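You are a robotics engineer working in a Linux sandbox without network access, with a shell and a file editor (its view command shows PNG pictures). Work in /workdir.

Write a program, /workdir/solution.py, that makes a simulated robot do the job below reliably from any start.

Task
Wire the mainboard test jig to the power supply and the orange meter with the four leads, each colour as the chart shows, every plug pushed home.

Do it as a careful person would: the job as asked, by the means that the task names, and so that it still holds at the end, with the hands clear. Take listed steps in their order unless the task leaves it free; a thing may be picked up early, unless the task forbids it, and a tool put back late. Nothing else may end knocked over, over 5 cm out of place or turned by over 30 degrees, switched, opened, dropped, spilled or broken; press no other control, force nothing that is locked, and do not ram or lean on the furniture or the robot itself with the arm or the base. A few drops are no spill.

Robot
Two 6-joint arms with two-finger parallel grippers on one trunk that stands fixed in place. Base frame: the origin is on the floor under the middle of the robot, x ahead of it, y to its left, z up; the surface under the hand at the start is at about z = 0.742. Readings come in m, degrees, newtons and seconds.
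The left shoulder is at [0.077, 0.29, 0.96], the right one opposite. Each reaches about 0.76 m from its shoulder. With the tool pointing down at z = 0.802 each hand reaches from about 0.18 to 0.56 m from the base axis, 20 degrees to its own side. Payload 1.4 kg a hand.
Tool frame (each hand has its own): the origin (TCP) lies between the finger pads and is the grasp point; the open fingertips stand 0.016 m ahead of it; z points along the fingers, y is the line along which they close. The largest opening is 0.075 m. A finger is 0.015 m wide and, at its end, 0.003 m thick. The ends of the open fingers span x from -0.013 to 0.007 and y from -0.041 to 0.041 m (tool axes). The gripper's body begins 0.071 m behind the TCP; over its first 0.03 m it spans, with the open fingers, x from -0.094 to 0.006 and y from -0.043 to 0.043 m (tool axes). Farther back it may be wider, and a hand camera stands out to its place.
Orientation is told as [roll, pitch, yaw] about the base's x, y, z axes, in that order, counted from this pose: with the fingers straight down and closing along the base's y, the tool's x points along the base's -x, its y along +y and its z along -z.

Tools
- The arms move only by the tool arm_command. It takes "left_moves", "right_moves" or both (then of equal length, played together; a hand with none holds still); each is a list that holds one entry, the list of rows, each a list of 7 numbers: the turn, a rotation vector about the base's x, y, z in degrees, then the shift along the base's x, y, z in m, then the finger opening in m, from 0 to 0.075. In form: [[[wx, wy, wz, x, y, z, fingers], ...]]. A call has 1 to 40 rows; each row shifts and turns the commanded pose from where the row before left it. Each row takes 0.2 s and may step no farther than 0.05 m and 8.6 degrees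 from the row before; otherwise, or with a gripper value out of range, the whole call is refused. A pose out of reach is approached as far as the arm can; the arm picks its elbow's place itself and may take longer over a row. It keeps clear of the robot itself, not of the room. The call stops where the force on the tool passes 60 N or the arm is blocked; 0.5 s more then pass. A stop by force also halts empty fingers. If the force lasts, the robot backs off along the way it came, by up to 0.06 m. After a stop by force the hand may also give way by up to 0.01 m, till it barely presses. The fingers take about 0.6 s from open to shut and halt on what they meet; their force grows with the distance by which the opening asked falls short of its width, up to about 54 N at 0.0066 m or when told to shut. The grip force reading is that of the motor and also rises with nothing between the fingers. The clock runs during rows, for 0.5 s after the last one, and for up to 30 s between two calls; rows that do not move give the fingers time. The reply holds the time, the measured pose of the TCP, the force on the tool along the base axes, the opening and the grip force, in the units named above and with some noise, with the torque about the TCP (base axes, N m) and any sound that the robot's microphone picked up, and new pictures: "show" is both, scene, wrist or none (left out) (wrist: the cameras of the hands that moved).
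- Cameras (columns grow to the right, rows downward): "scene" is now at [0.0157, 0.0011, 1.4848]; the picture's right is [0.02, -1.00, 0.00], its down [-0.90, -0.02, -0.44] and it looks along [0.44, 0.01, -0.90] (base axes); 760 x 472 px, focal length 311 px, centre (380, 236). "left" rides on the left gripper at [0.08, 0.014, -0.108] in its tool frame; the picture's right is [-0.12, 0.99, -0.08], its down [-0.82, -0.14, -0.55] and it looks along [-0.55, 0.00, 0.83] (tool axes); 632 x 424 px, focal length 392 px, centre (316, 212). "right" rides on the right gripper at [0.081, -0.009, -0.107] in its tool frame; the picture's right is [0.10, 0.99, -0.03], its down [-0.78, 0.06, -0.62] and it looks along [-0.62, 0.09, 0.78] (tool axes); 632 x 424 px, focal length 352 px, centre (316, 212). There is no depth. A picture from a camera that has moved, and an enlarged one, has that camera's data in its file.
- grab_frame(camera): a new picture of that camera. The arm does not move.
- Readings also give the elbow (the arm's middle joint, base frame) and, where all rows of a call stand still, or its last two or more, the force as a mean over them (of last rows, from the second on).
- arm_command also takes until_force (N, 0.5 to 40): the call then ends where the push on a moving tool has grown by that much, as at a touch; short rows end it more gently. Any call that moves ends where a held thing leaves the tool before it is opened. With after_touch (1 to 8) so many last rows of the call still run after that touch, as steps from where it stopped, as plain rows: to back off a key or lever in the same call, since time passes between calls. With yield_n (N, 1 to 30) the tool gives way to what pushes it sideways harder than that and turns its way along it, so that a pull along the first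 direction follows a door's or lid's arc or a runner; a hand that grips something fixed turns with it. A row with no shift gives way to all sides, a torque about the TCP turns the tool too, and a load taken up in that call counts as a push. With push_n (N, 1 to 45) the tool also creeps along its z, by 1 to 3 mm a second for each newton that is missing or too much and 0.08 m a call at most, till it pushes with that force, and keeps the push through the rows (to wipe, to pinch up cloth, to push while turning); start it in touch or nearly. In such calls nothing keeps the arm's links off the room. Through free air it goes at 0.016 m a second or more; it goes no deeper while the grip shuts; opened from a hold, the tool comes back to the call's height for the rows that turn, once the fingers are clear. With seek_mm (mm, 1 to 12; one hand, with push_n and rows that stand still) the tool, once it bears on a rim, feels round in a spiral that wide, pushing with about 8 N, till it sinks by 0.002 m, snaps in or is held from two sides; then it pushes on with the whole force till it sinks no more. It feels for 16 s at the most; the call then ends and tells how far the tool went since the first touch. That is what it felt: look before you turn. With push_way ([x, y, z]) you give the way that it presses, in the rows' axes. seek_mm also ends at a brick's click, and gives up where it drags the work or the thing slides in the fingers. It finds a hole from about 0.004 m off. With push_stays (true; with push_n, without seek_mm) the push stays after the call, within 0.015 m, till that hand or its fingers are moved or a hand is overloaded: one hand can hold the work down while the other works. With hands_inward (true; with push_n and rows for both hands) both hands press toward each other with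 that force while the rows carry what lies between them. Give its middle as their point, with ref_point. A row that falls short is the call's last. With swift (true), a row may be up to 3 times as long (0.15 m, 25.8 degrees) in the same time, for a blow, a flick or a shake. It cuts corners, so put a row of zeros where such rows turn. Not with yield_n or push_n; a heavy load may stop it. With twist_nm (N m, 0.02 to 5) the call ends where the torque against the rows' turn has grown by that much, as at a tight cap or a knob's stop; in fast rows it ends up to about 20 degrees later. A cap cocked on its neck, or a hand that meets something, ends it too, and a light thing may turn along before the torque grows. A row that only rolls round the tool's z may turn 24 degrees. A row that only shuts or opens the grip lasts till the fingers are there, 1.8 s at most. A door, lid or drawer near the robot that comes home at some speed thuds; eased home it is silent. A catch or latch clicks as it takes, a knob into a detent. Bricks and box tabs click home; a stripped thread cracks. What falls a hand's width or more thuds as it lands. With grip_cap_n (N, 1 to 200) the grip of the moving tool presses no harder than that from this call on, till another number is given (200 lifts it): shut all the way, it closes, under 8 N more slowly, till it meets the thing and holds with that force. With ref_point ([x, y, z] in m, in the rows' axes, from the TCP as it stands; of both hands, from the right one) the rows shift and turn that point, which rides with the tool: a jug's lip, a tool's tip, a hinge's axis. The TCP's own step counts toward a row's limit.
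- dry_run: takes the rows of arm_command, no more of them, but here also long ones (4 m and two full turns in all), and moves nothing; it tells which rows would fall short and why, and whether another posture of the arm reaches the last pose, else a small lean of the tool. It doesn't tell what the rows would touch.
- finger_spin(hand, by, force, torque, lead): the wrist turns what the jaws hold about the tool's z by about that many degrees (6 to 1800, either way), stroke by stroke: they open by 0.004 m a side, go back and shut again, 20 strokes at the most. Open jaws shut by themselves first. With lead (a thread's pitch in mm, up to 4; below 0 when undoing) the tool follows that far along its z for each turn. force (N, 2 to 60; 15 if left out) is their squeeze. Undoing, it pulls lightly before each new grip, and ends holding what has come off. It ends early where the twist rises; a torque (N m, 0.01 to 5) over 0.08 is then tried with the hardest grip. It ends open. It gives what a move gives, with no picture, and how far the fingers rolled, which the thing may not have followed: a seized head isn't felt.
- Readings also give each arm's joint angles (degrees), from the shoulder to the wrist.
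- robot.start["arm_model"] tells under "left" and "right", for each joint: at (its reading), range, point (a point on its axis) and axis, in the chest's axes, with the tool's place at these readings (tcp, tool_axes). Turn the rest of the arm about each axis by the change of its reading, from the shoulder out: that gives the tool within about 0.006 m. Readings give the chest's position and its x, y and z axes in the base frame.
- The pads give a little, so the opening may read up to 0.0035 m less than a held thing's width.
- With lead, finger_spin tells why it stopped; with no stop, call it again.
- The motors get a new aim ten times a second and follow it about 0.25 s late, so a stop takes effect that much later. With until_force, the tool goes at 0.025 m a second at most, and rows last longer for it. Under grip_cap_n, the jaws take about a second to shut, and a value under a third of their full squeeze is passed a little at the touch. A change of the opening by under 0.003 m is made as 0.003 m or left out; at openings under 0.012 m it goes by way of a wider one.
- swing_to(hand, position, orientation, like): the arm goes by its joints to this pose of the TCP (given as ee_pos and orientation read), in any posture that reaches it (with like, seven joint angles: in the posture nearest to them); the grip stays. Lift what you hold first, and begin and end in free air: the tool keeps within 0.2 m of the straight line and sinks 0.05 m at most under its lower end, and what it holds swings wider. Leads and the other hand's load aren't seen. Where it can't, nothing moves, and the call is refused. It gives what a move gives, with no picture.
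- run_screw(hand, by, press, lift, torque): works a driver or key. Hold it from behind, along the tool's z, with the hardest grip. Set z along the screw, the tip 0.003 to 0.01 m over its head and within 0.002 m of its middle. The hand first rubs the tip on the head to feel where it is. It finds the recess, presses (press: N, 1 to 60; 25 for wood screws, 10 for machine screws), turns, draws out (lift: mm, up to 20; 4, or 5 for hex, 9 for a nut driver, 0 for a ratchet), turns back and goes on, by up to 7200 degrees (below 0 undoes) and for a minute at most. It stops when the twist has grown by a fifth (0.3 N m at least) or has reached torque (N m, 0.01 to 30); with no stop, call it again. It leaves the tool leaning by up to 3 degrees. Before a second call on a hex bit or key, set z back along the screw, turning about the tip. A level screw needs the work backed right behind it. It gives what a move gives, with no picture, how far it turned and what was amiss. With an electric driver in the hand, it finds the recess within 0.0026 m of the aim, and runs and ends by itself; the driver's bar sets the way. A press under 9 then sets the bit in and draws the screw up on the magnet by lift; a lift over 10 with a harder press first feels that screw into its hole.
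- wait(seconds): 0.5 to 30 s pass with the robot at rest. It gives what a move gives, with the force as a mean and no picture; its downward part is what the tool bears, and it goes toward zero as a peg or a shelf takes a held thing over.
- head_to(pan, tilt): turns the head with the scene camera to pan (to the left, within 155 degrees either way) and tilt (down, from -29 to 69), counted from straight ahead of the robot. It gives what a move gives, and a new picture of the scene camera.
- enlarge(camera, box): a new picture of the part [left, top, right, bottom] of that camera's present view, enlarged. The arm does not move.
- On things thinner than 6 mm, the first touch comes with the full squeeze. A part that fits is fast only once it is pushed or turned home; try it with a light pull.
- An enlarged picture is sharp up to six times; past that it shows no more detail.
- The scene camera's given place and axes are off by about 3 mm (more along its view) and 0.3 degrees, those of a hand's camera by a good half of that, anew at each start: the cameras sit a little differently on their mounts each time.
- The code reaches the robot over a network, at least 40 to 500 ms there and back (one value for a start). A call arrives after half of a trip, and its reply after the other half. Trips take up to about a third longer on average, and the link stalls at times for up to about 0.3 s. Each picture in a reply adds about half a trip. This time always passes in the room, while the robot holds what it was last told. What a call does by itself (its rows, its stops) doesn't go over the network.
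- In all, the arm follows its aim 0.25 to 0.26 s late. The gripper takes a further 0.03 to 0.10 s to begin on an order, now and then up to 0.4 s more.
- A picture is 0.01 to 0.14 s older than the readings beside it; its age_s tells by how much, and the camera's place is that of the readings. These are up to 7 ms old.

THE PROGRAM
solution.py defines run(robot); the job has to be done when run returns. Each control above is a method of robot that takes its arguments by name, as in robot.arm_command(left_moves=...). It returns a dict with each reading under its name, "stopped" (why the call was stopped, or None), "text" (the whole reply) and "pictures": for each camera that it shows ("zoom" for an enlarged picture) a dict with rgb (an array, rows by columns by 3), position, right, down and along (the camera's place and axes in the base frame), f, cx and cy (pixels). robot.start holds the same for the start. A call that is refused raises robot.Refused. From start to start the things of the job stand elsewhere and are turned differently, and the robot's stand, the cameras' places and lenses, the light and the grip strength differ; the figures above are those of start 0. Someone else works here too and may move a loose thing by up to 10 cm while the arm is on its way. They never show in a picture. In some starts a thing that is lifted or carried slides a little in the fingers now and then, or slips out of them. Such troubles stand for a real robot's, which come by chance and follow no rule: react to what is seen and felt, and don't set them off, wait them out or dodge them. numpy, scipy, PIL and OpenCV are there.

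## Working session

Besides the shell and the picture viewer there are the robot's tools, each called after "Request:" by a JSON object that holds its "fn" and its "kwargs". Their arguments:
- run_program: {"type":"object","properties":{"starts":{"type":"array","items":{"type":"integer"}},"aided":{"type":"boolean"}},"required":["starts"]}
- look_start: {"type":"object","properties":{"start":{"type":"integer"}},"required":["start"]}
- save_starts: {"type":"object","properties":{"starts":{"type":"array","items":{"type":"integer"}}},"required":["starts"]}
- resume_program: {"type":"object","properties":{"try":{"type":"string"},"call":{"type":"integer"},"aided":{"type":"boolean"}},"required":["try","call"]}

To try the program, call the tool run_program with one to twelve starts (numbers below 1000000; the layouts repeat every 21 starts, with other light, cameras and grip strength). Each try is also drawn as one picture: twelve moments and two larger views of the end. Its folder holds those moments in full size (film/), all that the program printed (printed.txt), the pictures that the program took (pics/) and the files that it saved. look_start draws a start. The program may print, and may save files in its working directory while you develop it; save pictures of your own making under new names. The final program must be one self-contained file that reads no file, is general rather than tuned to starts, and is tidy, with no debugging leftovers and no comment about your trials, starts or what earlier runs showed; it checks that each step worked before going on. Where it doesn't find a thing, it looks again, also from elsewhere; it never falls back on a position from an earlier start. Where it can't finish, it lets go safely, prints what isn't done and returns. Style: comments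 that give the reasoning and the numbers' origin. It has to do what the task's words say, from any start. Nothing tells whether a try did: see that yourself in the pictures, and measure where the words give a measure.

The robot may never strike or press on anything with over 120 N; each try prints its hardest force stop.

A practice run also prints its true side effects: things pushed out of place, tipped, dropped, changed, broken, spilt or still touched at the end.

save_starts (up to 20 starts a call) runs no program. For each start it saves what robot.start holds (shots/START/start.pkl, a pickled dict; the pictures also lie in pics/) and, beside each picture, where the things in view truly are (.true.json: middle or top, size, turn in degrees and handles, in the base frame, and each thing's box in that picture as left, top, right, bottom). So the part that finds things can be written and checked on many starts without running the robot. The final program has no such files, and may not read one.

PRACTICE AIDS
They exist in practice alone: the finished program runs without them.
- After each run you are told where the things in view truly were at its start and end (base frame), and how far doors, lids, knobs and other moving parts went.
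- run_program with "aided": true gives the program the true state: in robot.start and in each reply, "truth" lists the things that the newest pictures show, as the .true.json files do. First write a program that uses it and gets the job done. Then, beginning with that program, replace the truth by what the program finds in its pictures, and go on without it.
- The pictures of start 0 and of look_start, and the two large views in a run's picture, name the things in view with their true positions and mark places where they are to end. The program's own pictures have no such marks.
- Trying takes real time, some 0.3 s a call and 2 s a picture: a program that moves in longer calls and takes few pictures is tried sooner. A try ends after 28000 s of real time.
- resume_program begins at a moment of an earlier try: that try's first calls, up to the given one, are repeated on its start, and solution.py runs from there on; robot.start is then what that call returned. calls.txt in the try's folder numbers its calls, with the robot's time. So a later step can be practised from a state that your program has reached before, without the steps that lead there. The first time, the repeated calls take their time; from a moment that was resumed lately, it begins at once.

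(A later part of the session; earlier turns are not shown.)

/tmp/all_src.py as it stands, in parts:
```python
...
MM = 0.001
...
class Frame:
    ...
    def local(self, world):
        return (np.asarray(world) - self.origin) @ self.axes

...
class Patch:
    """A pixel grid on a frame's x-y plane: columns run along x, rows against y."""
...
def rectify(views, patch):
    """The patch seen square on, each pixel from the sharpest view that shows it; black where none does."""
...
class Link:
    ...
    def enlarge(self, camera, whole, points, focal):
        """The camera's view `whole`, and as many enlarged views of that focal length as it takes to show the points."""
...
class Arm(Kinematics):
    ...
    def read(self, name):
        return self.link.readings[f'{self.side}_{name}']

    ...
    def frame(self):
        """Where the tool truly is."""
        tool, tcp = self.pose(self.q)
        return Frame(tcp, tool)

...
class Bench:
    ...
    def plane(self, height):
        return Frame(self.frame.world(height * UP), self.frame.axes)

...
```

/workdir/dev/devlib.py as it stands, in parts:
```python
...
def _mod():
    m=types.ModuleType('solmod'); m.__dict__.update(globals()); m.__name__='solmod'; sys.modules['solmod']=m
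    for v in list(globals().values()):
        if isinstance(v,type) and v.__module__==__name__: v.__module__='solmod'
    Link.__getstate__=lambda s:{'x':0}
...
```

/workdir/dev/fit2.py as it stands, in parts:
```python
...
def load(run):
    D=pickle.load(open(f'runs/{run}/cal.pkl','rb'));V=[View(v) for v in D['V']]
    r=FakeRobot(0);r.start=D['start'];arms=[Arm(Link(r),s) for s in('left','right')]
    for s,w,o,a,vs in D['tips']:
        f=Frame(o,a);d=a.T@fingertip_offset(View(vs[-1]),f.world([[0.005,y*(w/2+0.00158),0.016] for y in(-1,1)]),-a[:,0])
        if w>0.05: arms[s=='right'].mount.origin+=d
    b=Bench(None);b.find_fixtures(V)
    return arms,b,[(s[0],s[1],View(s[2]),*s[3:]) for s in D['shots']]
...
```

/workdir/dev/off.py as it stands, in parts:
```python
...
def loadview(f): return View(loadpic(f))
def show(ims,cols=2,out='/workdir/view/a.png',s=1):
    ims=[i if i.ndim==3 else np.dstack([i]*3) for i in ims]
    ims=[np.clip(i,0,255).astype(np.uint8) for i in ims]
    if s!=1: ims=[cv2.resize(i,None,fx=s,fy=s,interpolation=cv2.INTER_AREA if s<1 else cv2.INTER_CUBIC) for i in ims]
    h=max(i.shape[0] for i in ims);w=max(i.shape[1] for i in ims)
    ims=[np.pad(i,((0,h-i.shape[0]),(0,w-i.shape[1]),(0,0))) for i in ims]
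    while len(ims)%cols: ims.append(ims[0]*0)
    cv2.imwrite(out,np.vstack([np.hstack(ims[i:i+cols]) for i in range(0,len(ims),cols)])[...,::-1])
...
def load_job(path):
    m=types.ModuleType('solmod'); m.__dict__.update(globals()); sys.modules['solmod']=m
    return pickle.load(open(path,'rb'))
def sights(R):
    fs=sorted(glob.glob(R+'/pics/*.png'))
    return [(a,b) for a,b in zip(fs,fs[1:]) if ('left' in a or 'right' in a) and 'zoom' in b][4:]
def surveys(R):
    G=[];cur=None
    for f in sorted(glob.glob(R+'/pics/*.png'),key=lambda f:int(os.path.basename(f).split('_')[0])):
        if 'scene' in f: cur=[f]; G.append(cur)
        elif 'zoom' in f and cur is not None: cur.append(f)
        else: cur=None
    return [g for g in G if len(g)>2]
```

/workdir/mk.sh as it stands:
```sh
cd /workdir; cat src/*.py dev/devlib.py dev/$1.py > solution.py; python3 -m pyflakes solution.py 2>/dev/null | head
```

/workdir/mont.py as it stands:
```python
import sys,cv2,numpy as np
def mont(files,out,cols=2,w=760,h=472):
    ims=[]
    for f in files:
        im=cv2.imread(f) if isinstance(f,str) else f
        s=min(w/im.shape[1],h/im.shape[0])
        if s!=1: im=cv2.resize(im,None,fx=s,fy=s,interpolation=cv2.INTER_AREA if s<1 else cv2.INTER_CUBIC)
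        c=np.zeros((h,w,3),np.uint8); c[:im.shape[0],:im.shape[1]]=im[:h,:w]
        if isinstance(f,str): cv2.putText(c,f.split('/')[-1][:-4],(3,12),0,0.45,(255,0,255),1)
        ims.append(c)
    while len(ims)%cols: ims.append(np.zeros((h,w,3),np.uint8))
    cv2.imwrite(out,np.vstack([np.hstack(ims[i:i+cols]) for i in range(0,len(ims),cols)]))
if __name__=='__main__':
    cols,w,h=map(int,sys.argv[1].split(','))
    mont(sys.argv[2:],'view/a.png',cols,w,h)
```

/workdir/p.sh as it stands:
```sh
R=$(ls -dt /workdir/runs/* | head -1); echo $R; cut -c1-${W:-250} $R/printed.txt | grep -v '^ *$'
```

View /workdir/view/a.png

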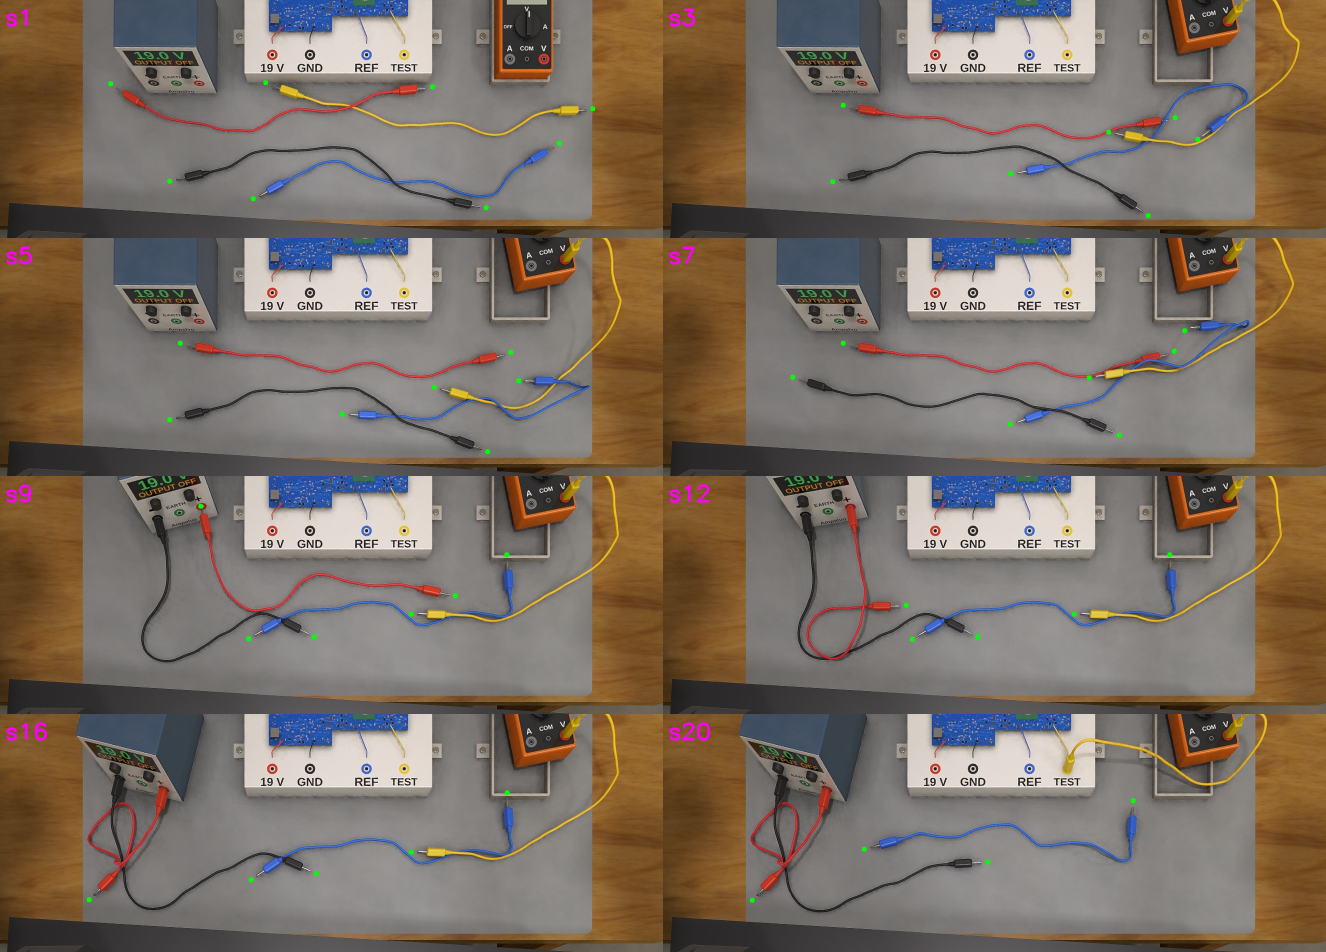

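```bash
cd /workdir && cat > /tmp/t.py <<'E'
exec(open('/workdir/dev/off.py').read())
R='runs/030_start0'; S=sights(R); G=surveys(R)[-21:]
b=load_job(R+'/s2.pkl').bench
P=Patch(b.plane(0.03),(0.0,0.5),(-0.18,0.155),0.8*MM)
show([loadview(S[0][0]).rgb,rectify([loadview(f) for f in G[2]],P),loadview(S[1][0]).rgb,loadview(S[2][0]).rgb],2)
log=pickle.load(open(R+'/log.pkl','rb'))
for i in list(range(150,160))+list(range(167,184)):
    n,k,r=log[i]
    if n=='arm_command': print(i,len(list(k.values())[0][0]),b.frame.local(r['right_ee_pos']).round(3),r['right_orientation'],r['right_wrist_force'],r['right_grip_width'],r.get('heard'))
print(b.frame.local(b.sockets['meter V'].panel.origin))
E
python3 /tmp/t.py; grep -E '^(cal|mount)' runs/030*/printed.txt | cut -c1-130
```

```text
150 2 [ 0.323 -0.004  0.072] [-2.2, 40.8, -92.0] [1.8, -9.3, 5.2] 0.0109 None
151 8 [ 0.325 -0.004  0.067] [-2.3, 41.1, -92.2] [2.4, -3.5, 4.0] 0.0109 None
152 8 [ 0.326 -0.005  0.064] [-2.1, 41.5, -91.9] [2.9, -5.9, 8.7] 0.0109 None
153 8 [ 0.326 -0.005  0.062] [-2.2, 41.7, -92.7] [3.1, -8.2, 12.9] 0.0109 None
154 8 [ 0.326 -0.005  0.061] [-2.7, 42.1, -92.9] [2.4, -9.3, 15.9] 0.0109 None
155 8 [ 0.326 -0.005  0.057] [-2.3, 41.5, -92.6] [1.9, -8.2, 16.0] 0.0109 snap
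156 2 [ 0.325 -0.004  0.06 ] [-3.1, 42.3, -93.3] [2.0, -7.2, 7.1] 0.0109 None
157 2 [ 0.325 -0.003  0.058] [-2.2, 41.9, -92.4] [-0.6, 0.6, 1.9] 0.0177 None
158 8 [ 0.376 -0.005  0.118] [-2.1, 41.4, -92.5] [-3.8, 2.7, 0.4] 0.0177 None
159 28 [ 0.286 -0.182  0.503] [0.6, -59.7, -0.4] [-0.6, 0.6, -2.0] 0.0177 None
167 31 [ 0.318 -0.158  0.066] [-0.9, 26.5, 122.3] [-0.4, 1.1, 1.4] 0.0257 None
168 2 [ 0.317 -0.156  0.041] [0.2, 27.3, 123.1] [0.1, -1.1, 2.2] 0.0257 None
169 2 [ 0.316 -0.158  0.025] [0.2, 27.2, 122.4] [-1.0, -1.8, 1.2] 0.0257 None
170 2 [ 0.316 -0.156  0.015] [-0.8, 27.3, 121.9] [-0.6, -0.1, 1.6] 0.0257 None
171 3 [ 0.318 -0.157  0.009] [0.4, 28.4, 122.5] [-17.2, 18.0, 32.1] 0.0254 None
172 2 [ 0.317 -0.155  0.009] [0.0, 28.6, 122.8] [-11.7, 17.4, 27.1] 0.0109 None
173 5 [ 0.319 -0.156  0.068] [-0.6, 28.1, 121.8] [1.2, -1.4, -1.9] 0.0109 None
174 18 [ 0.475 -0.086  0.068] [2.2, 27.6, 63.7] [-3.5, 1.5, -0.9] 0.0109 None
175 24 [ 0.271 -0.03   0.08 ] [2.1, -39.2, -4.5] [-0.7, -1.2, 1.4] 0.0109 None
178 5 [ 0.299 -0.033  0.084] [-2.5, -41.2, -5.9] [3.9, 0.0, -1.7] 0.0109 None
181 14 [ 0.29  -0.02   0.082] [5.2, -59.7, -9.4] [0.0, -0.1, 0.4] 0.0109 None
182 2 [ 0.286 -0.021  0.077] [5.4, -60.4, -9.2] [0.6, -1.2, 2.3] 0.0109 None
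183 2 [ 0.287 -0.018  0.076] [6.0, -61.2, -9.8] [-4.5, -0.6, 5.5] 0.0109 None
[ 0.3175 -0.0089  0.0318]
runs/030_start0/printed.txt:mount [-0.0838  0.2709  1.8724]
runs/030_start0/printed.txt:mount [ 1.1546 -0.495  -3.0121]
runs/030_start0/printed.txt:cal 1.0308969506964099 -0.0035273228314673206 [-0.0017  0.0001 -0.     -0.0005 -0.0025] [ 1.6 -1.1  1.
runs/030_start1/printed.txt:mount [-0.2324  0.0085  1.0806]
runs/030_start1/printed.txt:mount [ 0.2012 -0.2524  3.0041]
runs/030_start1/printed.txt:cal 0.9261150940468468 -0.0007727595093169126 [ 0.0006  0.0004  0.     -0.001   0.0056] [-0.1 -0.6 -0.
runs/030_start4/printed.txt:mount [1.0253 0.1816 0.9146]
runs/030_start4/printed.txt:mount [-0.8219  0.4518  4.199 ]
runs/030_start4/printed.txt:cal 1.0721735391750975 -0.0034520820668347356 [-0.0007  0.0008 -0.     -0.0044  0.0054] [-1.4 -0.6  1.
runs/030_start6/printed.txt:mount [-1.8637 -2.1476  2.3035]
runs/030_start6/printed.txt:mount [ 0.5401 -1.7126  2.6761]
runs/030_start6/printed.txt:cal 1.052038051196215 0.011358182182605826 [-0.0019 -0.0009 -0.0029 -0.0009 -0.0042] [-0.2  0.8  0.3  
runs/030_start8/printed.txt:mount [-0.9075  0.869   1.4937]
runs/030_start8/printed.txt:mount [-1.0413  0.1037  2.2413]
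runs/030_start8/printed.txt:cal 1.0868628879685283 -0.008488677061256545 [ 0.0017 -0.0004 -0.0004  0.0025 -0.0015] [ 0.3 -0.6  1.3
```

View /workdir/view/a.png

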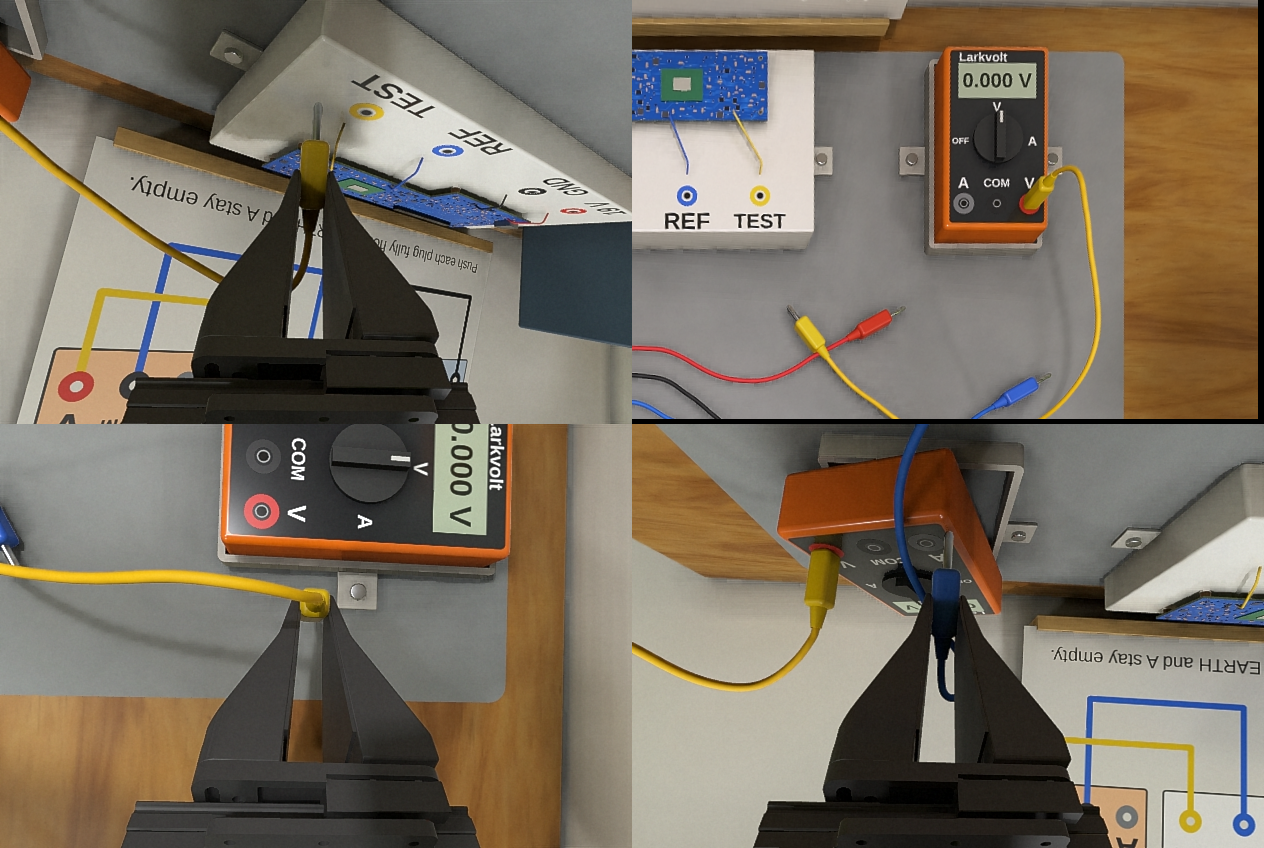

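```bash
cd /workdir && cat > dev/d7.py <<'E'
def run(robot):
    _mod(); log=pickle.load(open('/workdir/runs/030_start0/log.pkl','rb'))
    box=[420,170,660,320]
    robot.enlarge(camera='scene',box=box)
    for c,n in((174,6),(175,4)):
        rows=log[c][1]['right_moves'][0]
        for i in range(0,len(rows),n):
            r=robot.arm_command(right_moves=[rows[i:i+n]],show='wrist'); print(c,i,r['right_wrist_force'],r.get('heard'))
            robot.enlarge(camera='scene',box=box)
    print(' '*3000)
E
bash mk.sh d7; sed -i 's/fs=sorted(glob.glob(R+.\/pics\/\*.png.))/fs=sorted(glob.glob(R+"\/pics\/*.png"),key=lambda f:int(os.path.basename(f).split("_")[0]))/' dev/off.py
```

```text
(no output)
```

Request:
{"fn": "resume_program", "kwargs": {"try": "030_start0", "call": 173}}

```text
start 0: the program ran to its end; ended at 349 s after 19 calls; force stops 0; side effects: rig blue lead b is still touched; rig blue lead is still touched; picture: runs/031_start0/film.png
truly, at the start (base frame, m): red patch lead middle [0.354, 0.104, 0.746]; red banana plug middle [0.37, 0.329, 0.748], turned -29.0 degrees; red banana plug middle [0.407, -0.123, 0.748], turned 12.0 degrees; yellow patch lead middle [0.354, -0.127, 0.746]; yellow banana plug middle [0.399, 0.093, 0.748], turned -15.0 degrees; yellow banana plug middle [0.399, -0.341, 0.748], turned -5.0 degrees; black patch lead middle [0.28, 0.0, 0.746]; black banana plug middle [0.246, 0.223, 0.748], turned 17.0 degrees; black banana plug middle [0.23, -0.222, 0.748], turned -9.0 degrees; blue patch lead middle [0.266, -0.128, 0.745]; blue banana plug middle [0.234, 0.092, 0.748], turned 33.0 degrees; blue banana plug middle [0.318, -0.337, 0.748], turned 33.0 degrees; small power supply middle [0.447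, 0.247, 0.806], turned -87.0 degrees; orange meter middle [0.504, -0.289, 0.76], turned -86.0 degrees
truly, at the end (base frame, m): red patch lead middle [0.335, 0.008, 0.745]; red banana plug middle [0.358, 0.243, 0.748], turned -8.0 degrees; red banana plug middle [0.363, -0.221, 0.748], turned 21.0 degrees; yellow patch lead middle [0.388, -0.377, 0.789]; yellow banana plug middle [0.341, -0.22, 0.748], turned 173.0 degrees; yellow banana plug middle [0.454, -0.333, 0.794], turned 17.0 degrees; black patch lead middle [0.286, -0.003, 0.747]; black banana plug middle [0.246, 0.223, 0.748], turned 17.0 degrees; black banana plug middle [0.23, -0.225, 0.748], turned -29.0 degrees; blue patch lead middle [0.363, -0.231, 0.771]; blue banana plug middle [0.27, -0.049, 0.748], turned 14.0 degrees; blue banana plug middle [0.435, -0.276, 0.81], turned -92.0 degrees; orange meter middle [0.496, -0.292, 0.772], turned -72.0 degrees
```

```bash
cd /workdir; bash p.sh; python3 mont.py 4,380,236 $(ls $(ls -dt runs/* | head -1)/pics/*.png | tail -n 19)
```

```text
/workdir/runs/031_start0
174 0 [-2.9, -0.7, 0.7] None
174 6 [-3.0, 1.2, 0.7] None
174 12 [-3.1, 2.3, -0.6] None
175 0 [2.8, 1.1, -1.4] None
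175 4 [0.2, 0.1, -2.6] None
175 8 [3.1, -0.5, -0.4] None
175 12 [3.5, -0.2, -1.0] None
175 16 [0.4, -0.2, -2.1] None
175 20 [0.8, -0.5, -0.2] None
```

View /workdir/view/a.png

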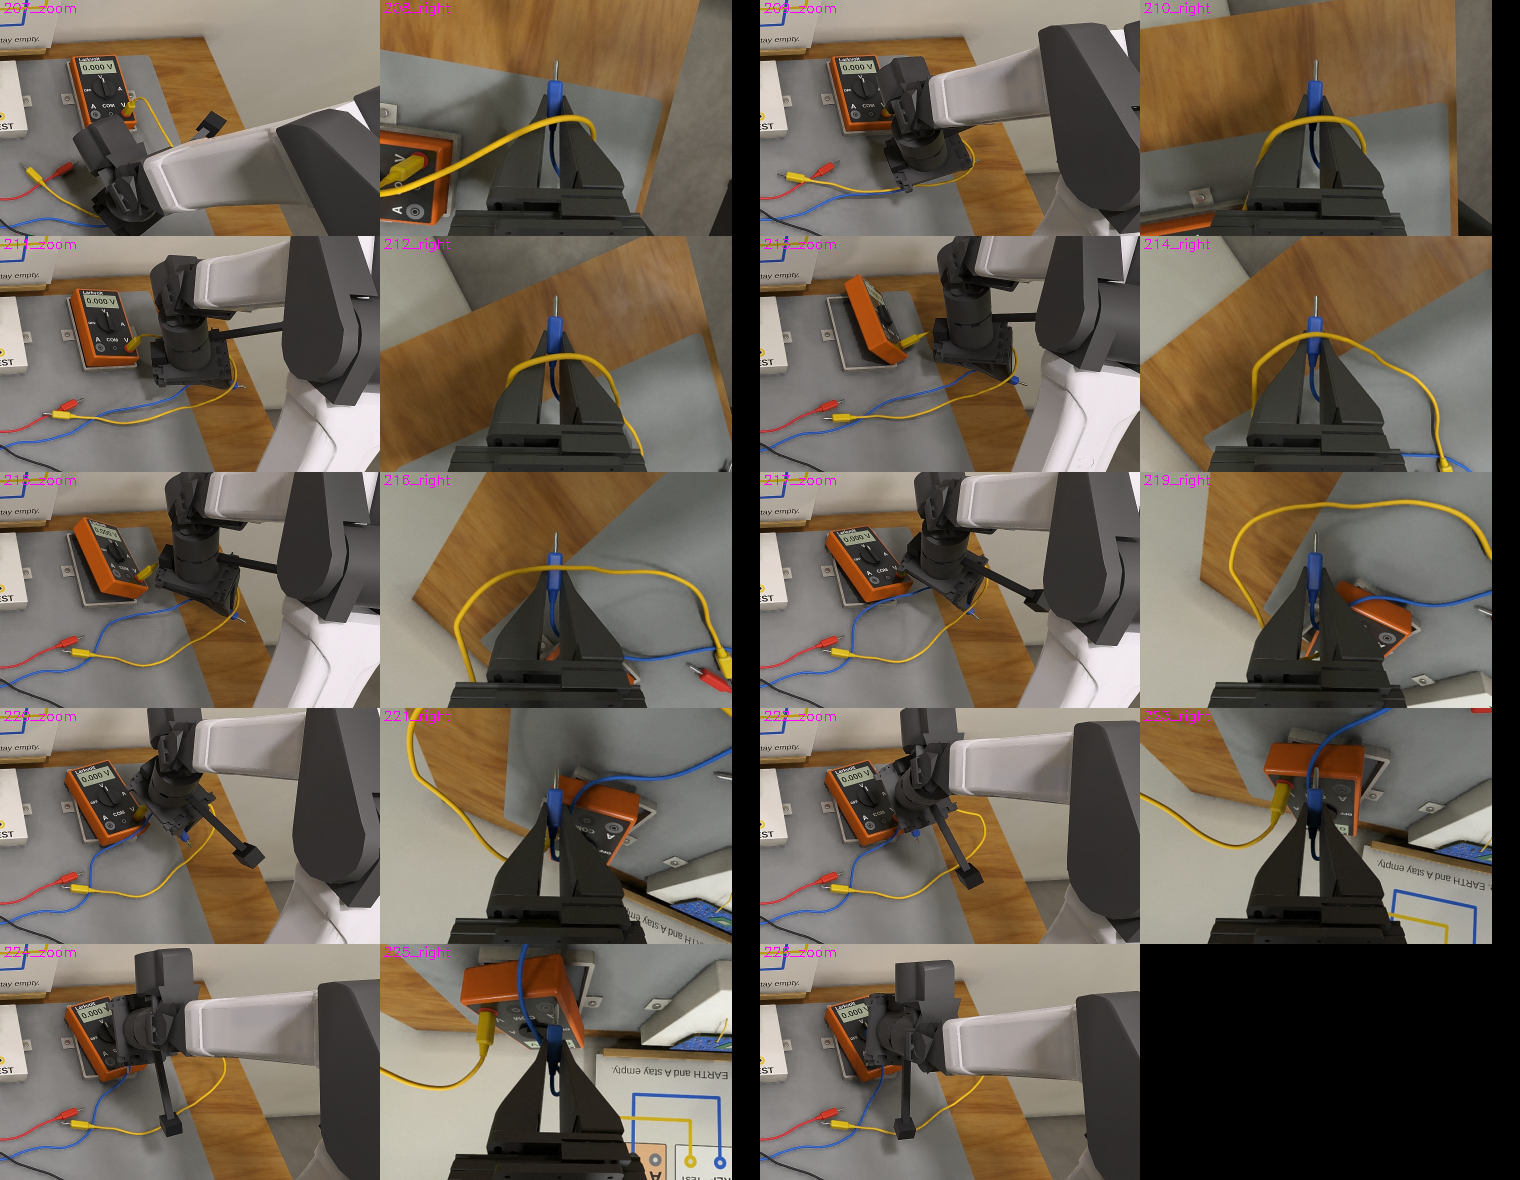

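```bash
cd /workdir && awk '/KEPT s7 /,/KEPT s9 /' runs/030_start0/printed.txt | grep press | grep -v -E '\] (0|2.5) 0' | sed 's/  */ /g' | head -14; awk '/KEPT s12 /,/KEPT s13 /' runs/030_start0/printed.txt | sed 's/  */ /g' | head -12; for n in 1 4 6 8; do python3 ins.py runs/030_start$n | sed -E 's/ \|t[^|]*//g; s/(\|s\([-0-9]*\) [-0-9.]*)[^|]*/\1 /g; s/\(\[/[/; s/, +0\. +,/,/' | cut -c1-150; done
```

```text
 press [13.8 0.9 -1.4] 5 1.6 [15.1 0.4 -2.7] [-5. -2. -1.]
 press [15.1 0.9 -1.4] 7 3.2 [18.2 -1.1 -3.9] [-3. -2. 1.]
 press [18.2 0.9 -1.4] 9 4.8 [20.7 -1.2 -2.9] [-8. 0. -2.]
 press [20.7 0.9 -1.4] 11 6.4 [21.6 -1.7 -3. ] [-10. 0. -4.]
 press [21.6 0.9 -1.4] 13 8.0 [22.7 -2.1 -2.6] [-17. -0. -10.]
 press [22.7 0.9 -1.4] 15 9.6 [24.5 -3.3 -3.9] [-12. 4. -7.]
 press [24.5 0.9 -1.4] 17 11.2 [ 45.1 -17.5 -18.5] [-1. -2. 3.]
 press [42.6 0.9 -1.4] 1.5 0 [48.5 -7.7 -9.6] [-2. -1. -1.]
 press [ 6.1 1.3 -1.6] 5 1.6 [13.9 5.6 -5.2] [ 2. -3. 3.]
 press [13.9 1.3 -1.6] 7 3.2 [24.5 8.4 -6.3] [-1. -2. 3.]
 press [24.5 1.3 -1.6] 9 5.8 [37.1 13. -7.9] [ 1. -5. 2.]
 press [35.8 1.3 -1.6] 1.5 0 [39.6 6.8 -4.2] [-5. 3. -4.]
 press [37.3 9.7 -0.3] 5 1.6 [43.8 15.2 -3.4] [-2. -2. 0.]
 press [43.1 9.7 -0.3] 1.5 0 [45.1 12.8 -1.6] [-5. 2. -5.]
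KEPT s12 at call 740 t 0 cpu 74
jig 19 V red [-0.1905 -0.1078] 275 crowd 0 [('left', 0.0, array([0.87, 0. , 0.48]))]
 touch [ 5.3 -8.5 11. ] [-0.5, 5.9, 20.2]
 grip 0.0109 [ 8.2 -7.1 8.4] [2.3, 0.8, 10.4]
 ring red 0.88 [-2.8 -3.4 0. ] [-2.8 -3.5 -0. ]
 press [ -4 0 -10] 0 0 [-5.5 -0. -9.2] [ 3. 2. -2.]
 press [ -2 0 -10] 0 0 [-4.5 -0.2 -8.7] [-0. 2. -1.]
 press [ 0 0 -10] 0 0 [-3.3 -0.3 -7.9] [ 0. 2. -3.]
 press [ -3.3 0. -10. ] 2.5 0 [ -1.6 -3.2 -12.4] [3. 2. 1.]
 press [-3.3 1.6 -8. ] 2.5 0 [ -1.5 -2. -10.9] [ 1. 1. -2.]
 press [-3.3 2.6 -6. ] 2.5 0 [-1.8 -1. -8.9] [-1. 3. -4.]
 press [-3.3 3.1 -4. ] 2.5 0 [-1.2 -0. -7. ] [ 0. 1. -4.]
== runs/030_start1
Looking again: the chart's rings do not match the sockets.
 <s0@100> supply - black [-0.2387 -0.1642] 105 crowd 0 []
  stage left 0.21 0 [-0.2387 -0.1642 -0.2838 -0.1417] 105 85
   g10.5 <s1@122> supply - black [-0.2843 -0.146 ] 86 crowd 0 [('left', 0.4, [-0.64,  0.77]))]
   g10.2 r0.48[ -3.4 -19.7 14.1] r0.87[-0.7 0.9 -2.2]     |s(-0) 6.2 |p(0.2,-1.3) 12 13 14 14 14 15 15 16 18 19 19 21 |uF19/27 17
 <s2@177> meter V yellow [ 0.2952 -0.1779] 257 crowd 0 [('right', 0.0, [0.87, 0.48]))]
   g10.2 r0.87[0.3 1.3 1.6]     |s(0) 0.8 |p(-0.5,-4.9) 7 10 13 17 21 |uF19/13 17
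 <s3@217> meter COM blue [ 0.3604 -0.0527] 329 crowd 0 [('right', 0.5, [-0.64,  0.77]))]
   g10.2 r0.68[ 0.4 -17.3  6.5] r0.67[-0.6 1.2 -0.4]     |s(1) -3.1 |p(-0.6,3.3) 7 9 11 13 16 |uF16/13 12
 <s4@261> supply + red [-0.3249 -0.0724] 127 crowd 36 []
  stage left 1.86 0 [-0.3249 -0.0724 -0.3682 -0.1139] 127 84
   g10.2 <s5@283> supply + red [-0.367  -0.1181] 83 crowd 4 [('left', 0.2, [-0.64,  0.77]))]
   g10.2 r0.35[-3.5 20. 19.1] r0.92[-0.8 0.8 -2.6]     |s(1) 3.7 |p(0.1,-1.0) 10 11 13 15 16 18 |uF12/15 17
 <s6@330> jig TEST yellow [ 0.083  -0.1426] 108 crowd 388 [('right', 0.0, [0.87, 0.48]))]
  stage left 4.21 0.05356137632250651 [ 0.083  -0.1426  0.0105 -0.15  ] 106 106
   g2.4 <s7@352> jig TEST yellow [ 0.0083 -0.1456] 104 crowd 332 [('left', 0.0, [0.87, 0.48]))]
  stage left 5.97 0.05415335151737929 [ 0.0088 -0.1503 -0.0193 -0.1917] 107 103
   g2.7 <s8@374> jig TEST yellow [-0.0104 -0.1988] 114 crowd 68 [('left', 0.0, [0.87, 0.48]))]
  stage left 3.04 0 [-0.0104 -0.1988 -0.0367 -0.1244] 114 90
   g10.5 <s9@396> jig TEST yellow [-0.0339 -0.1261] 91 crowd 0 [('left', 0.0, [0.87, 0.48]))]
   g10.2 r0.76[ 0.9 2.6 -0.4]     |s(-1) -1.2 |p(-0.5,-4.9) 2 6 11 15 20 |uF19/13 15
 <s10@433> jig 19 V red [-0.1477 -0.0762] 308 crowd 0 [('left', 0.5, [-0.64,  0.77]))]
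   g10.2 r0.74[ 0.5 -0.8 -0. ]     |s(2) -2.2 |p(1.3,1.7) 6 9 11 13 16 |uF14/13 13
 <s11@475> jig GND black [ 0.0957 -0.1865] 283 crowd 0 [('left', 0.5, [-0.64,  0.77]))]
   g10.5 r0.9[-0.1 3.  0.7]     |s(0) -2.3 |p(-0.3,-1.2) 4 8 11 12 15 |uF15/13 11
 <s12@515> jig REF blue [-0.0341 -0.1508] 112 crowd 0 [('left', 0.0, [0.87, 0.48]))]
   g10.2 r0.74[12.2 24.4 3. ] r0.66[1.2 1.7 0.2]     |s(-0) -2.1 |p(-0.5,-4.4) 4 8 11 15 18 |uF18/13 14
 <s13@553> OPEN []
== runs/030_start4
 <s0@97> meter V yellow [ 0.2681 -0.0918] 300 crowd 4 [('right', 0.4, [-0.64,  0.77]))]
   g10.3 r0.87[-0.3 2.9 0.8]     |s(1) -1.4 |p(0.4,-0.3) 9 12 16 |uF11/9 14
 <s1@138> meter COM blue [ 0.3158 -0.1424] 278 crowd 96 [('right', 0.4, [0.87, 0.48]))]
  stage right 2.14 0.040524526208037925 [ 0.3158 -0.1424  0.3596 -0.1806] -84 -114
   g1.5 <s2@160> meter COM blue [ 0.3641 -0.1567] 266 crowd 184 [('right', 0.4, [0.87, 0.48]))]
  stage right 2.43 0.05239259815528654 [ 0.3641 -0.1567  0.3237 -0.1309] -94 -93
   g1.9 <s3@182> meter COM blue [ 0.3252 -0.1416] 268 crowd 64 [('right', 0.4, [0.87, 0.48]))]
  stage right 2.24 0.03988290268414436 [ 0.3246 -0.1382  0.3632 -0.1915] -88 -115
   g1.9 <s4@204> meter COM blue [ 0.3678 -0.1961] 239 crowd 0 [('right', 0.4, [0.87, 0.48]))]
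   g10.5 r0.74[1.4 2.8 1. ]     |s(-0) 3.3 |p(-0.4,-7.3) 7 9 12 15 17 21 |uF16/15 17
 <s5@244> supply - black [-0.3909 -0.1509] 86 crowd 0 [('right', 0.3, [-0.64,  0.77]))]
   g10.3 r0.53[ 5.2 -0.8 18.6] r0.9[ 1.7 -4.9 -2.8]     |s(0) 3.1 |p(-1.0,-1.0) 9 13 16 19 |uF10/11 18
 <s6@289> supply + red [-0.2343 -0.0806] 89 crowd 128 [('right', 0.2, [-0.64,  0.77]))]
  stage left 1.98 0.0403475061974013 [-0.2343 -0.0806 -0.294  -0.122 ] 89 86
   g1.3 <s7@311> supply + red [-0.2844 -0.0903] 27 crowd 0 [('right', 0.2, [-0.64,  0.77]))]
   g10.3 r0.9[ 2. -4.3 -3.1]     |s(2) -0.6 |p(-0.6,-0.5) 5 9 12 14 |uF8/11 13
 <s8@351> jig TEST yellow [ 0.1891 -0.144 ] 32 crowd 104 []
  stage right 2.57 0.08961346133428116 [ 0.1922 -0.1368  0.1445 -0.1055] 54 45
   g1.6 <s9@373> jig TEST yellow [ 0.14   -0.1056] 20 crowd 12 [('right', 0.4, [-0.64,  0.77]))]
  [379] heard None stopped stopped in row 1 (right hand): the force on the tool passed its limit at 60 N (the readings are from after the stop); the c
jig TEST: the right arm was stopped: stopped in row 1 (right hand): the force on the tool passed its limit at 60 N (the readings are from after the st
 <s10@388> jig TEST yellow [ 0.2321 -0.2308] 122 crowd 368 [('right', 0.0, [0.87, 0.48]))]
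  stage right 3.77 0.13256136050361794 [ 0.2151 -0.2152  0.1217 -0.1822] 123 102
  [389] heard thud stopped None
   g0.0jig TEST: the fingers shut on 0.0 mm and not on the yellow lead.
 <s11@404> jig TEST yellow [ 0.2577 -0.1231] 179 crowd 200 []
  stage right 2.45 0.08376414937323892 [ 0.2576 -0.094   0.3228 -0.0937] -90 -88
   g0.0jig TEST: the fingers shut on 0.0 mm and not on the yellow lead.
 <s12@420> jig 19 V red [ 0.034  -0.1087] 306 crowd 24 [('right', 0.0, [0.87, 0.48]))]
  stage right 1.12 0 [ 0.034  -0.1087  0.0961 -0.083 ] 306 -63
   g10.6 <s13@442> jig 19 V red [ 0.099  -0.0842] 299 crowd 0 [('right', 0.0, [0.87, 0.48]))]
   g10.3 r0.83[ 1.4 -2.2 -0.5]     |s(0) 1.0 |p(0.4,-6.7) 6 10 15 19 |uF15/11 15
 <s14@478> Traceback (most recent call last):
  File "<frozen runpy>", line 203, in _run_module_as_main
  File "<frozen runpy>", line 88, in _run_code
  File "solution.py", line 1385, in run
    job.step(); keep(rb,'s%d'%sum(job.tries.values()),job)
    ~~~~~~~~^^
  File "solution.py", line 1336, in step
    self.work_on(name)
    ~~~~~~~~~~~~^^^^^^
  File "solution.py", line 1300, in work_on
    (plug, *trailing), other = self.ends(name)
    ^^^^^^^^^^^^^^^^^
ValueError: not enough values to unpack (expected at least 1, got 0)
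== runs/030_start6
Looking again: the chart's rings do not match the sockets.
 <s0@100> supply - black [-0.1982 -0.1293] 137 crowd 4 []
  stage left 0.84 0 [-0.1982 -0.1293 -0.2449 -0.1359] 137 83
   g10.9 <s1@122> supply - black [-0.2459 -0.1376] 86 crowd 0 [('left', 0.5, [-0.64,  0.77]))]
   g10.9 r0.75[ 0.1 1.5 -1.3]     |s(1) 0.7 |p(0.0,-1.5) 6 10 14 18 |uF5/11 16
 <s2@163> meter V yellow [ 0.3246 -0.0939] 257 crowd 56 []
  stage right 2.25 0 [ 0.3246 -0.0939  0.3658 -0.1449] 257 -93
   g10.9 <s3@185> meter V yellow [ 0.3657 -0.145 ] 269 crowd 4 [('right', 0.0, [0.87, 0.48]))]
   g10.9 r0.9[-0.8 2.2 0.8]     |s(1) -1.5 |p(-1.4,-6.0) 5 10 15 19 |uF16/11 15
 <s4@221> meter COM blue [ 0.3119 -0.0647] 300 crowd 176 [('right', 0.3, [0.87, 0.48]))]
  stage right 6.26 0 [ 0.3119 -0.0647  0.3649 -0.1073] 300 -59
   g11.2 <s5@243> meter COM blue [ 0.3641 -0.1084] 303 crowd 0 [('right', 0.3, [0.87, 0.48]))]
   g10.9 r0.62[-0.  2.  0.3]     |s(1) -1.7 |p(-2.1,-6.4) 7 13 17 |uF10/9 15
 <s6@278> supply + red [-0.369  -0.0912] 102 crowd 12 [('left', 0.3, [-0.64,  0.77]))]
   g10.9 r0.89[-0.7 1.6 -2.8]     |s(-1) 2.0 |p(-0.3,-0.3) 9 12 16 18 |uF10/11 17
 <s7@319> jig TEST yellow [ 0.1677 -0.1032] 107 crowd 0 [('right', 0.0, [0.87, 0.48]))]
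   g11.2 r0.92[-2.3 1.4 -0.1]     |s(-1) -3.4 |p(0.2,-4.9) 6 13 |uF4/7 12
 <s8@352> Traceback (most recent call last):
  File "<frozen runpy>", line 203, in _run_module_as_main
  File "<frozen runpy>", line 88, in _run_code
  File "solution.py", line 1385, in run
    job.step(); keep(rb,'s%d'%sum(job.tries.values()),job)
    ~~~~~~~~^^
  File "solution.py", line 1336, in step
    self.work_on(name)
    ~~~~~~~~~~~~^^^^^^
  File "solution.py", line 1300, in work_on
    (plug, *trailing), other = self.ends(name)
    ^^^^^^^^^^^^^^^^^
ValueError: not enough values to unpack (expected at least 1, got 0)
== runs/030_start8
 <s0@100> meter V yellow [ 0.3202 -0.1345] 278 crowd 4 [('right', 0.0, [0.87, 0.48]))]
   g10.5 r0.8[-0.6 1.4 0.8]     |s(0) 1.3 |p(-0.5,-4.4) 9 13 18 23 |uF20/11 18
 <s1@140> supply - black [-0.2124 -0.1551] 101 crowd 0 []
  stage left 2.45 0.04185020930386212 [-0.2124 -0.1551 -0.222  -0.1144] 101 106
["left hand out of reach, approached as far as the arm can: row 22 (row 22: the arm would meet the robot's body; short by 0.005 m and 1.0 degrees)"]
supply -: the left arm was stopped: out of reach.
 <s2@150> supply - black [-0.2124 -0.1551] 101 crowd 0 []
  stage left 2.34 0.04184653202217827 [-0.2124 -0.1551 -0.2316 -0.1084] 101 109
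   g2.0 <s3@173> supply - black [-0.2325 -0.1093] 103 crowd 0 [('left', 3.8, [1.  , 0.09]))]
   g10.5 r0.69[1.2 8.6 5.5] r0.42[-2.1 2.5 1.4] r0.36[17.1 -3.3 0.5] r0.79[-1.4 2.7 2.1]     |s(1) -0.2 
  [203] heard None stopped stopped in row 3 (left hand): the arm was blocked (forearm on something outside); the commanded pose is now the measured on
supply -: the left arm was stopped: stopped in row 3 (left hand): the arm was blocked (forearm on something outside); the commanded pose is now the me
  [209] heard None stopped stopped in row 3 (left hand): the force on the tool passed its limit at 65 N (the readings are from after the stop); the co
Traceback (most recent call last):
  File "solution.py", line 1385, in run
    job.step(); keep(rb,'s%d'%sum(job.tries.values()),job)
    ~~~~~~~~^^
  File "solution.py", line 1339, in step
    self.clear_away()
    ~~~~~~~~~~~~~~~^^
  File "solution.py", line 1327, in clear_away
    lay_down(pilot, self.resting_place(pilot, pilot.hold, plug)[1])
    ~~~~~~~~^^^^^^^^^^^^^^^^^^^^^^^^^^^^^^^^^^^^^^^^^^^^^^^^^^^^^^^
  File "solution.py", line 1044, in lay_down
    descend(pilot, grasp.moved(3 * MM * UP))
    ~~~~~~~^^^^^^^^^^^^^^^^^^^^^^^^^^^^^^^^^
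  File "solution.py", line 1021, in descend
    arm.press[grasp.moved(4 * MM * UP), grasp], -2 * UP)
    ~~~~~~~~~^^^^^^^^^^^^^^^^^^^^^^^^^^^^^^^^^^^^^^^^^^^^
  File "solution.py", line 392, in press
    self.play(q + self.bias + torques / self.STIFFNESS)
    ~~~~~~~~~^^^^^^^^^^^^^^^^^^^^^^^^^^^^^^^^^^^^^^^^^^
  File "solution.py", line 368, in play
    raise Failed(f"the {self.side} arm was stopped: {reply['stopped'] or 'out of reach'}")
solmod.Failed: the left arm was stopped: stopped in row 3 (left hand): the force on the tool passed its limit at 65 N (the readings are from after the
```

```bash
cd /workdir && cat > calls.py <<'E'
exec(open('/workdir/dev/off.py').read())
R=sys.argv[1]; log=pickle.load(open(R+'/log.pkl','rb')); job=load_job(sorted(glob.glob(R+'/s*.pkl'))[0]); b=job.bench; base=int(os.environ.get('B',0))
for i in range(int(sys.argv[2]),int(sys.argv[3])+1):
    n,k,r=log[i-base]
    if n=='arm_command':
        s=list(k)[0][:-6]; a=job.pilots[s=='right'].arm; a.link.readings=r
        print(i,s[0],len(k[s+'_moves'][0]),(b.frame.local(a.frame().origin)*1e3).round(1),np.degrees(a.q).round().astype(int),r[s+'_wrist_force'],r[s+'_wrist_torque'],r[s+'_grip_width'],r.get('heard') or '')
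E
python3 calls.py runs/030_start0 883 888; python3 calls.py runs/030_start4 376 381; python3 calls.py runs/030_start8 198 209 | sed -n '1p;5,6p;9,12p'
cat > /tmp/t.py <<'E'
exec(open('/workdir/dev/off.py').read())
ims=[]
for R,k,xr in(('runs/030_start4',8,(0,0.5)),('runs/030_start4',9,(0,0.5)),('runs/030_start4',10,(0,0.5)),('runs/030_start6',8,(-0.2,0.3)),('runs/030_start8',3,(-0.54,-0.04)),('runs/030_start1',6,(-0.2,0.3))):
    n=len(glob.glob(R+'/s*.pkl'));G=surveys(R)[-n:];b=load_job(R+'/s%d.pkl'%k).bench
    ims.append(rectify([loadview(f) for f in G[k]],Patch(b.plane(0.006),xr,(-0.28,0.1),MM)))
show(ims,3)
E
python3 /tmp/t.py
```

```text
883 l 2 [-365.3 -148.2   36.4] [  5  19 121  44  -1  53] [-0.3, -0.5, 1.6] [0.02, 0.03, 0.02] 0.0257 
884 l 2 [-366.5 -146.6   28.3] [  5  21 121  42  -1  53] [0.0, -0.9, 14.5] [-0.21, 0.0, 0.01] 0.0257 
885 l 3 [-366.4 -151.8   24.3] [  4  22 122  42  -2  53] [2.1, -3.7, 41.6] [-0.58, -0.19, 0.01] 0.0257 
886 l 2 [-364.2 -151.7   28.1] [  4  22 121  44  -1  53] [2.6, -1.9, 17.5] [-0.13, -0.23, 0.02] 0.004 
887 l 28 [-308.5 -176.6  512.8] [  0 -29  61  88   1   0] [-0.4, 1.5, -2.4] [0.0, -0.06, -0.01] 0.0 
376 r 2 [ 146.1 -117.6   34.6] [  1  13 155 -37 -15 -10] [0.0, 0.7, 2.3] [-0.04, 0.06, -0.02] 0.0264 
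377 r 2 [ 146.5 -117.1   24.4] [  1  18 155 -42 -15 -10] [0.0, 0.7, 1.8] [0.03, 0.04, -0.02] 0.0264 
378 r 3 [ 146.8 -120.8   15. ] [  0  23 156 -47 -15 -10] [-30.5, -8.0, 34.4] [-0.29, -0.04, -0.1] 0.026 
379 r 2 [ 146.7 -119.2   16. ] [  0  23 156 -47 -15 -10] [-0.4, 0.0, 2.8] [0.04, -0.05, -0.02] 0.0215 
380 r 40 [ 190.6 -179.   469.6] [  1 -32  70  84   0  -1] [0.7, -0.5, -7.0] [-0.03, -0.12, 0.05] 0.0103 
381 r 3 [ 192.7 -184.7  498. ] [  1 -28  60  89   1   0] [0.0, 1.2, -4.7] [-0.01, -0.11, -0.04] 0.0103 
198 l 2 [-286.5  -76.1   43.1] [-14  52 110  82 -33 103] [0.5, -2.1, -2.4] [-0.02, 0.06, -0.01] 0.0105 
202 l 2 [-292.2  -75.4   40.3] [-13  52 111  80 -34 103] [0.9, -4.1, 1.2] [0.04, 0.01, -0.05] 0.0105 
203 l 8 [-289.4  -75.2   42.4] [-13  53 110  83 -34 106] [-0.4, -1.3, 2.6] [-0.07, 0.24, -0.03] 0.0105 
206 l 2 [-227.6  -71.3   55.1] [ -4  -4 141  40  -5 109] [-0.1, 0.3, 2.0] [0.05, 0.03, 0.03] 0.0105 
207 l 2 [-227.1  -72.5   39.1] [ -5   1 143  35  -5 109] [0.0, -0.1, 1.7] [0.02, 0.04, 0.02] 0.0105 
208 l 2 [-227.   -71.4   30. ] [ -5   3 143  31  -5 109] [-0.5, -0.8, 4.0] [0.01, -0.04, 0.04] 0.0105 
209 l 3 [-228.   -72.    29.8] [ -5   4 143  32  -5 109] [2.1, -1.2, 3.3] [-0.04, 0.06, 0.02] 0.0105 
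```

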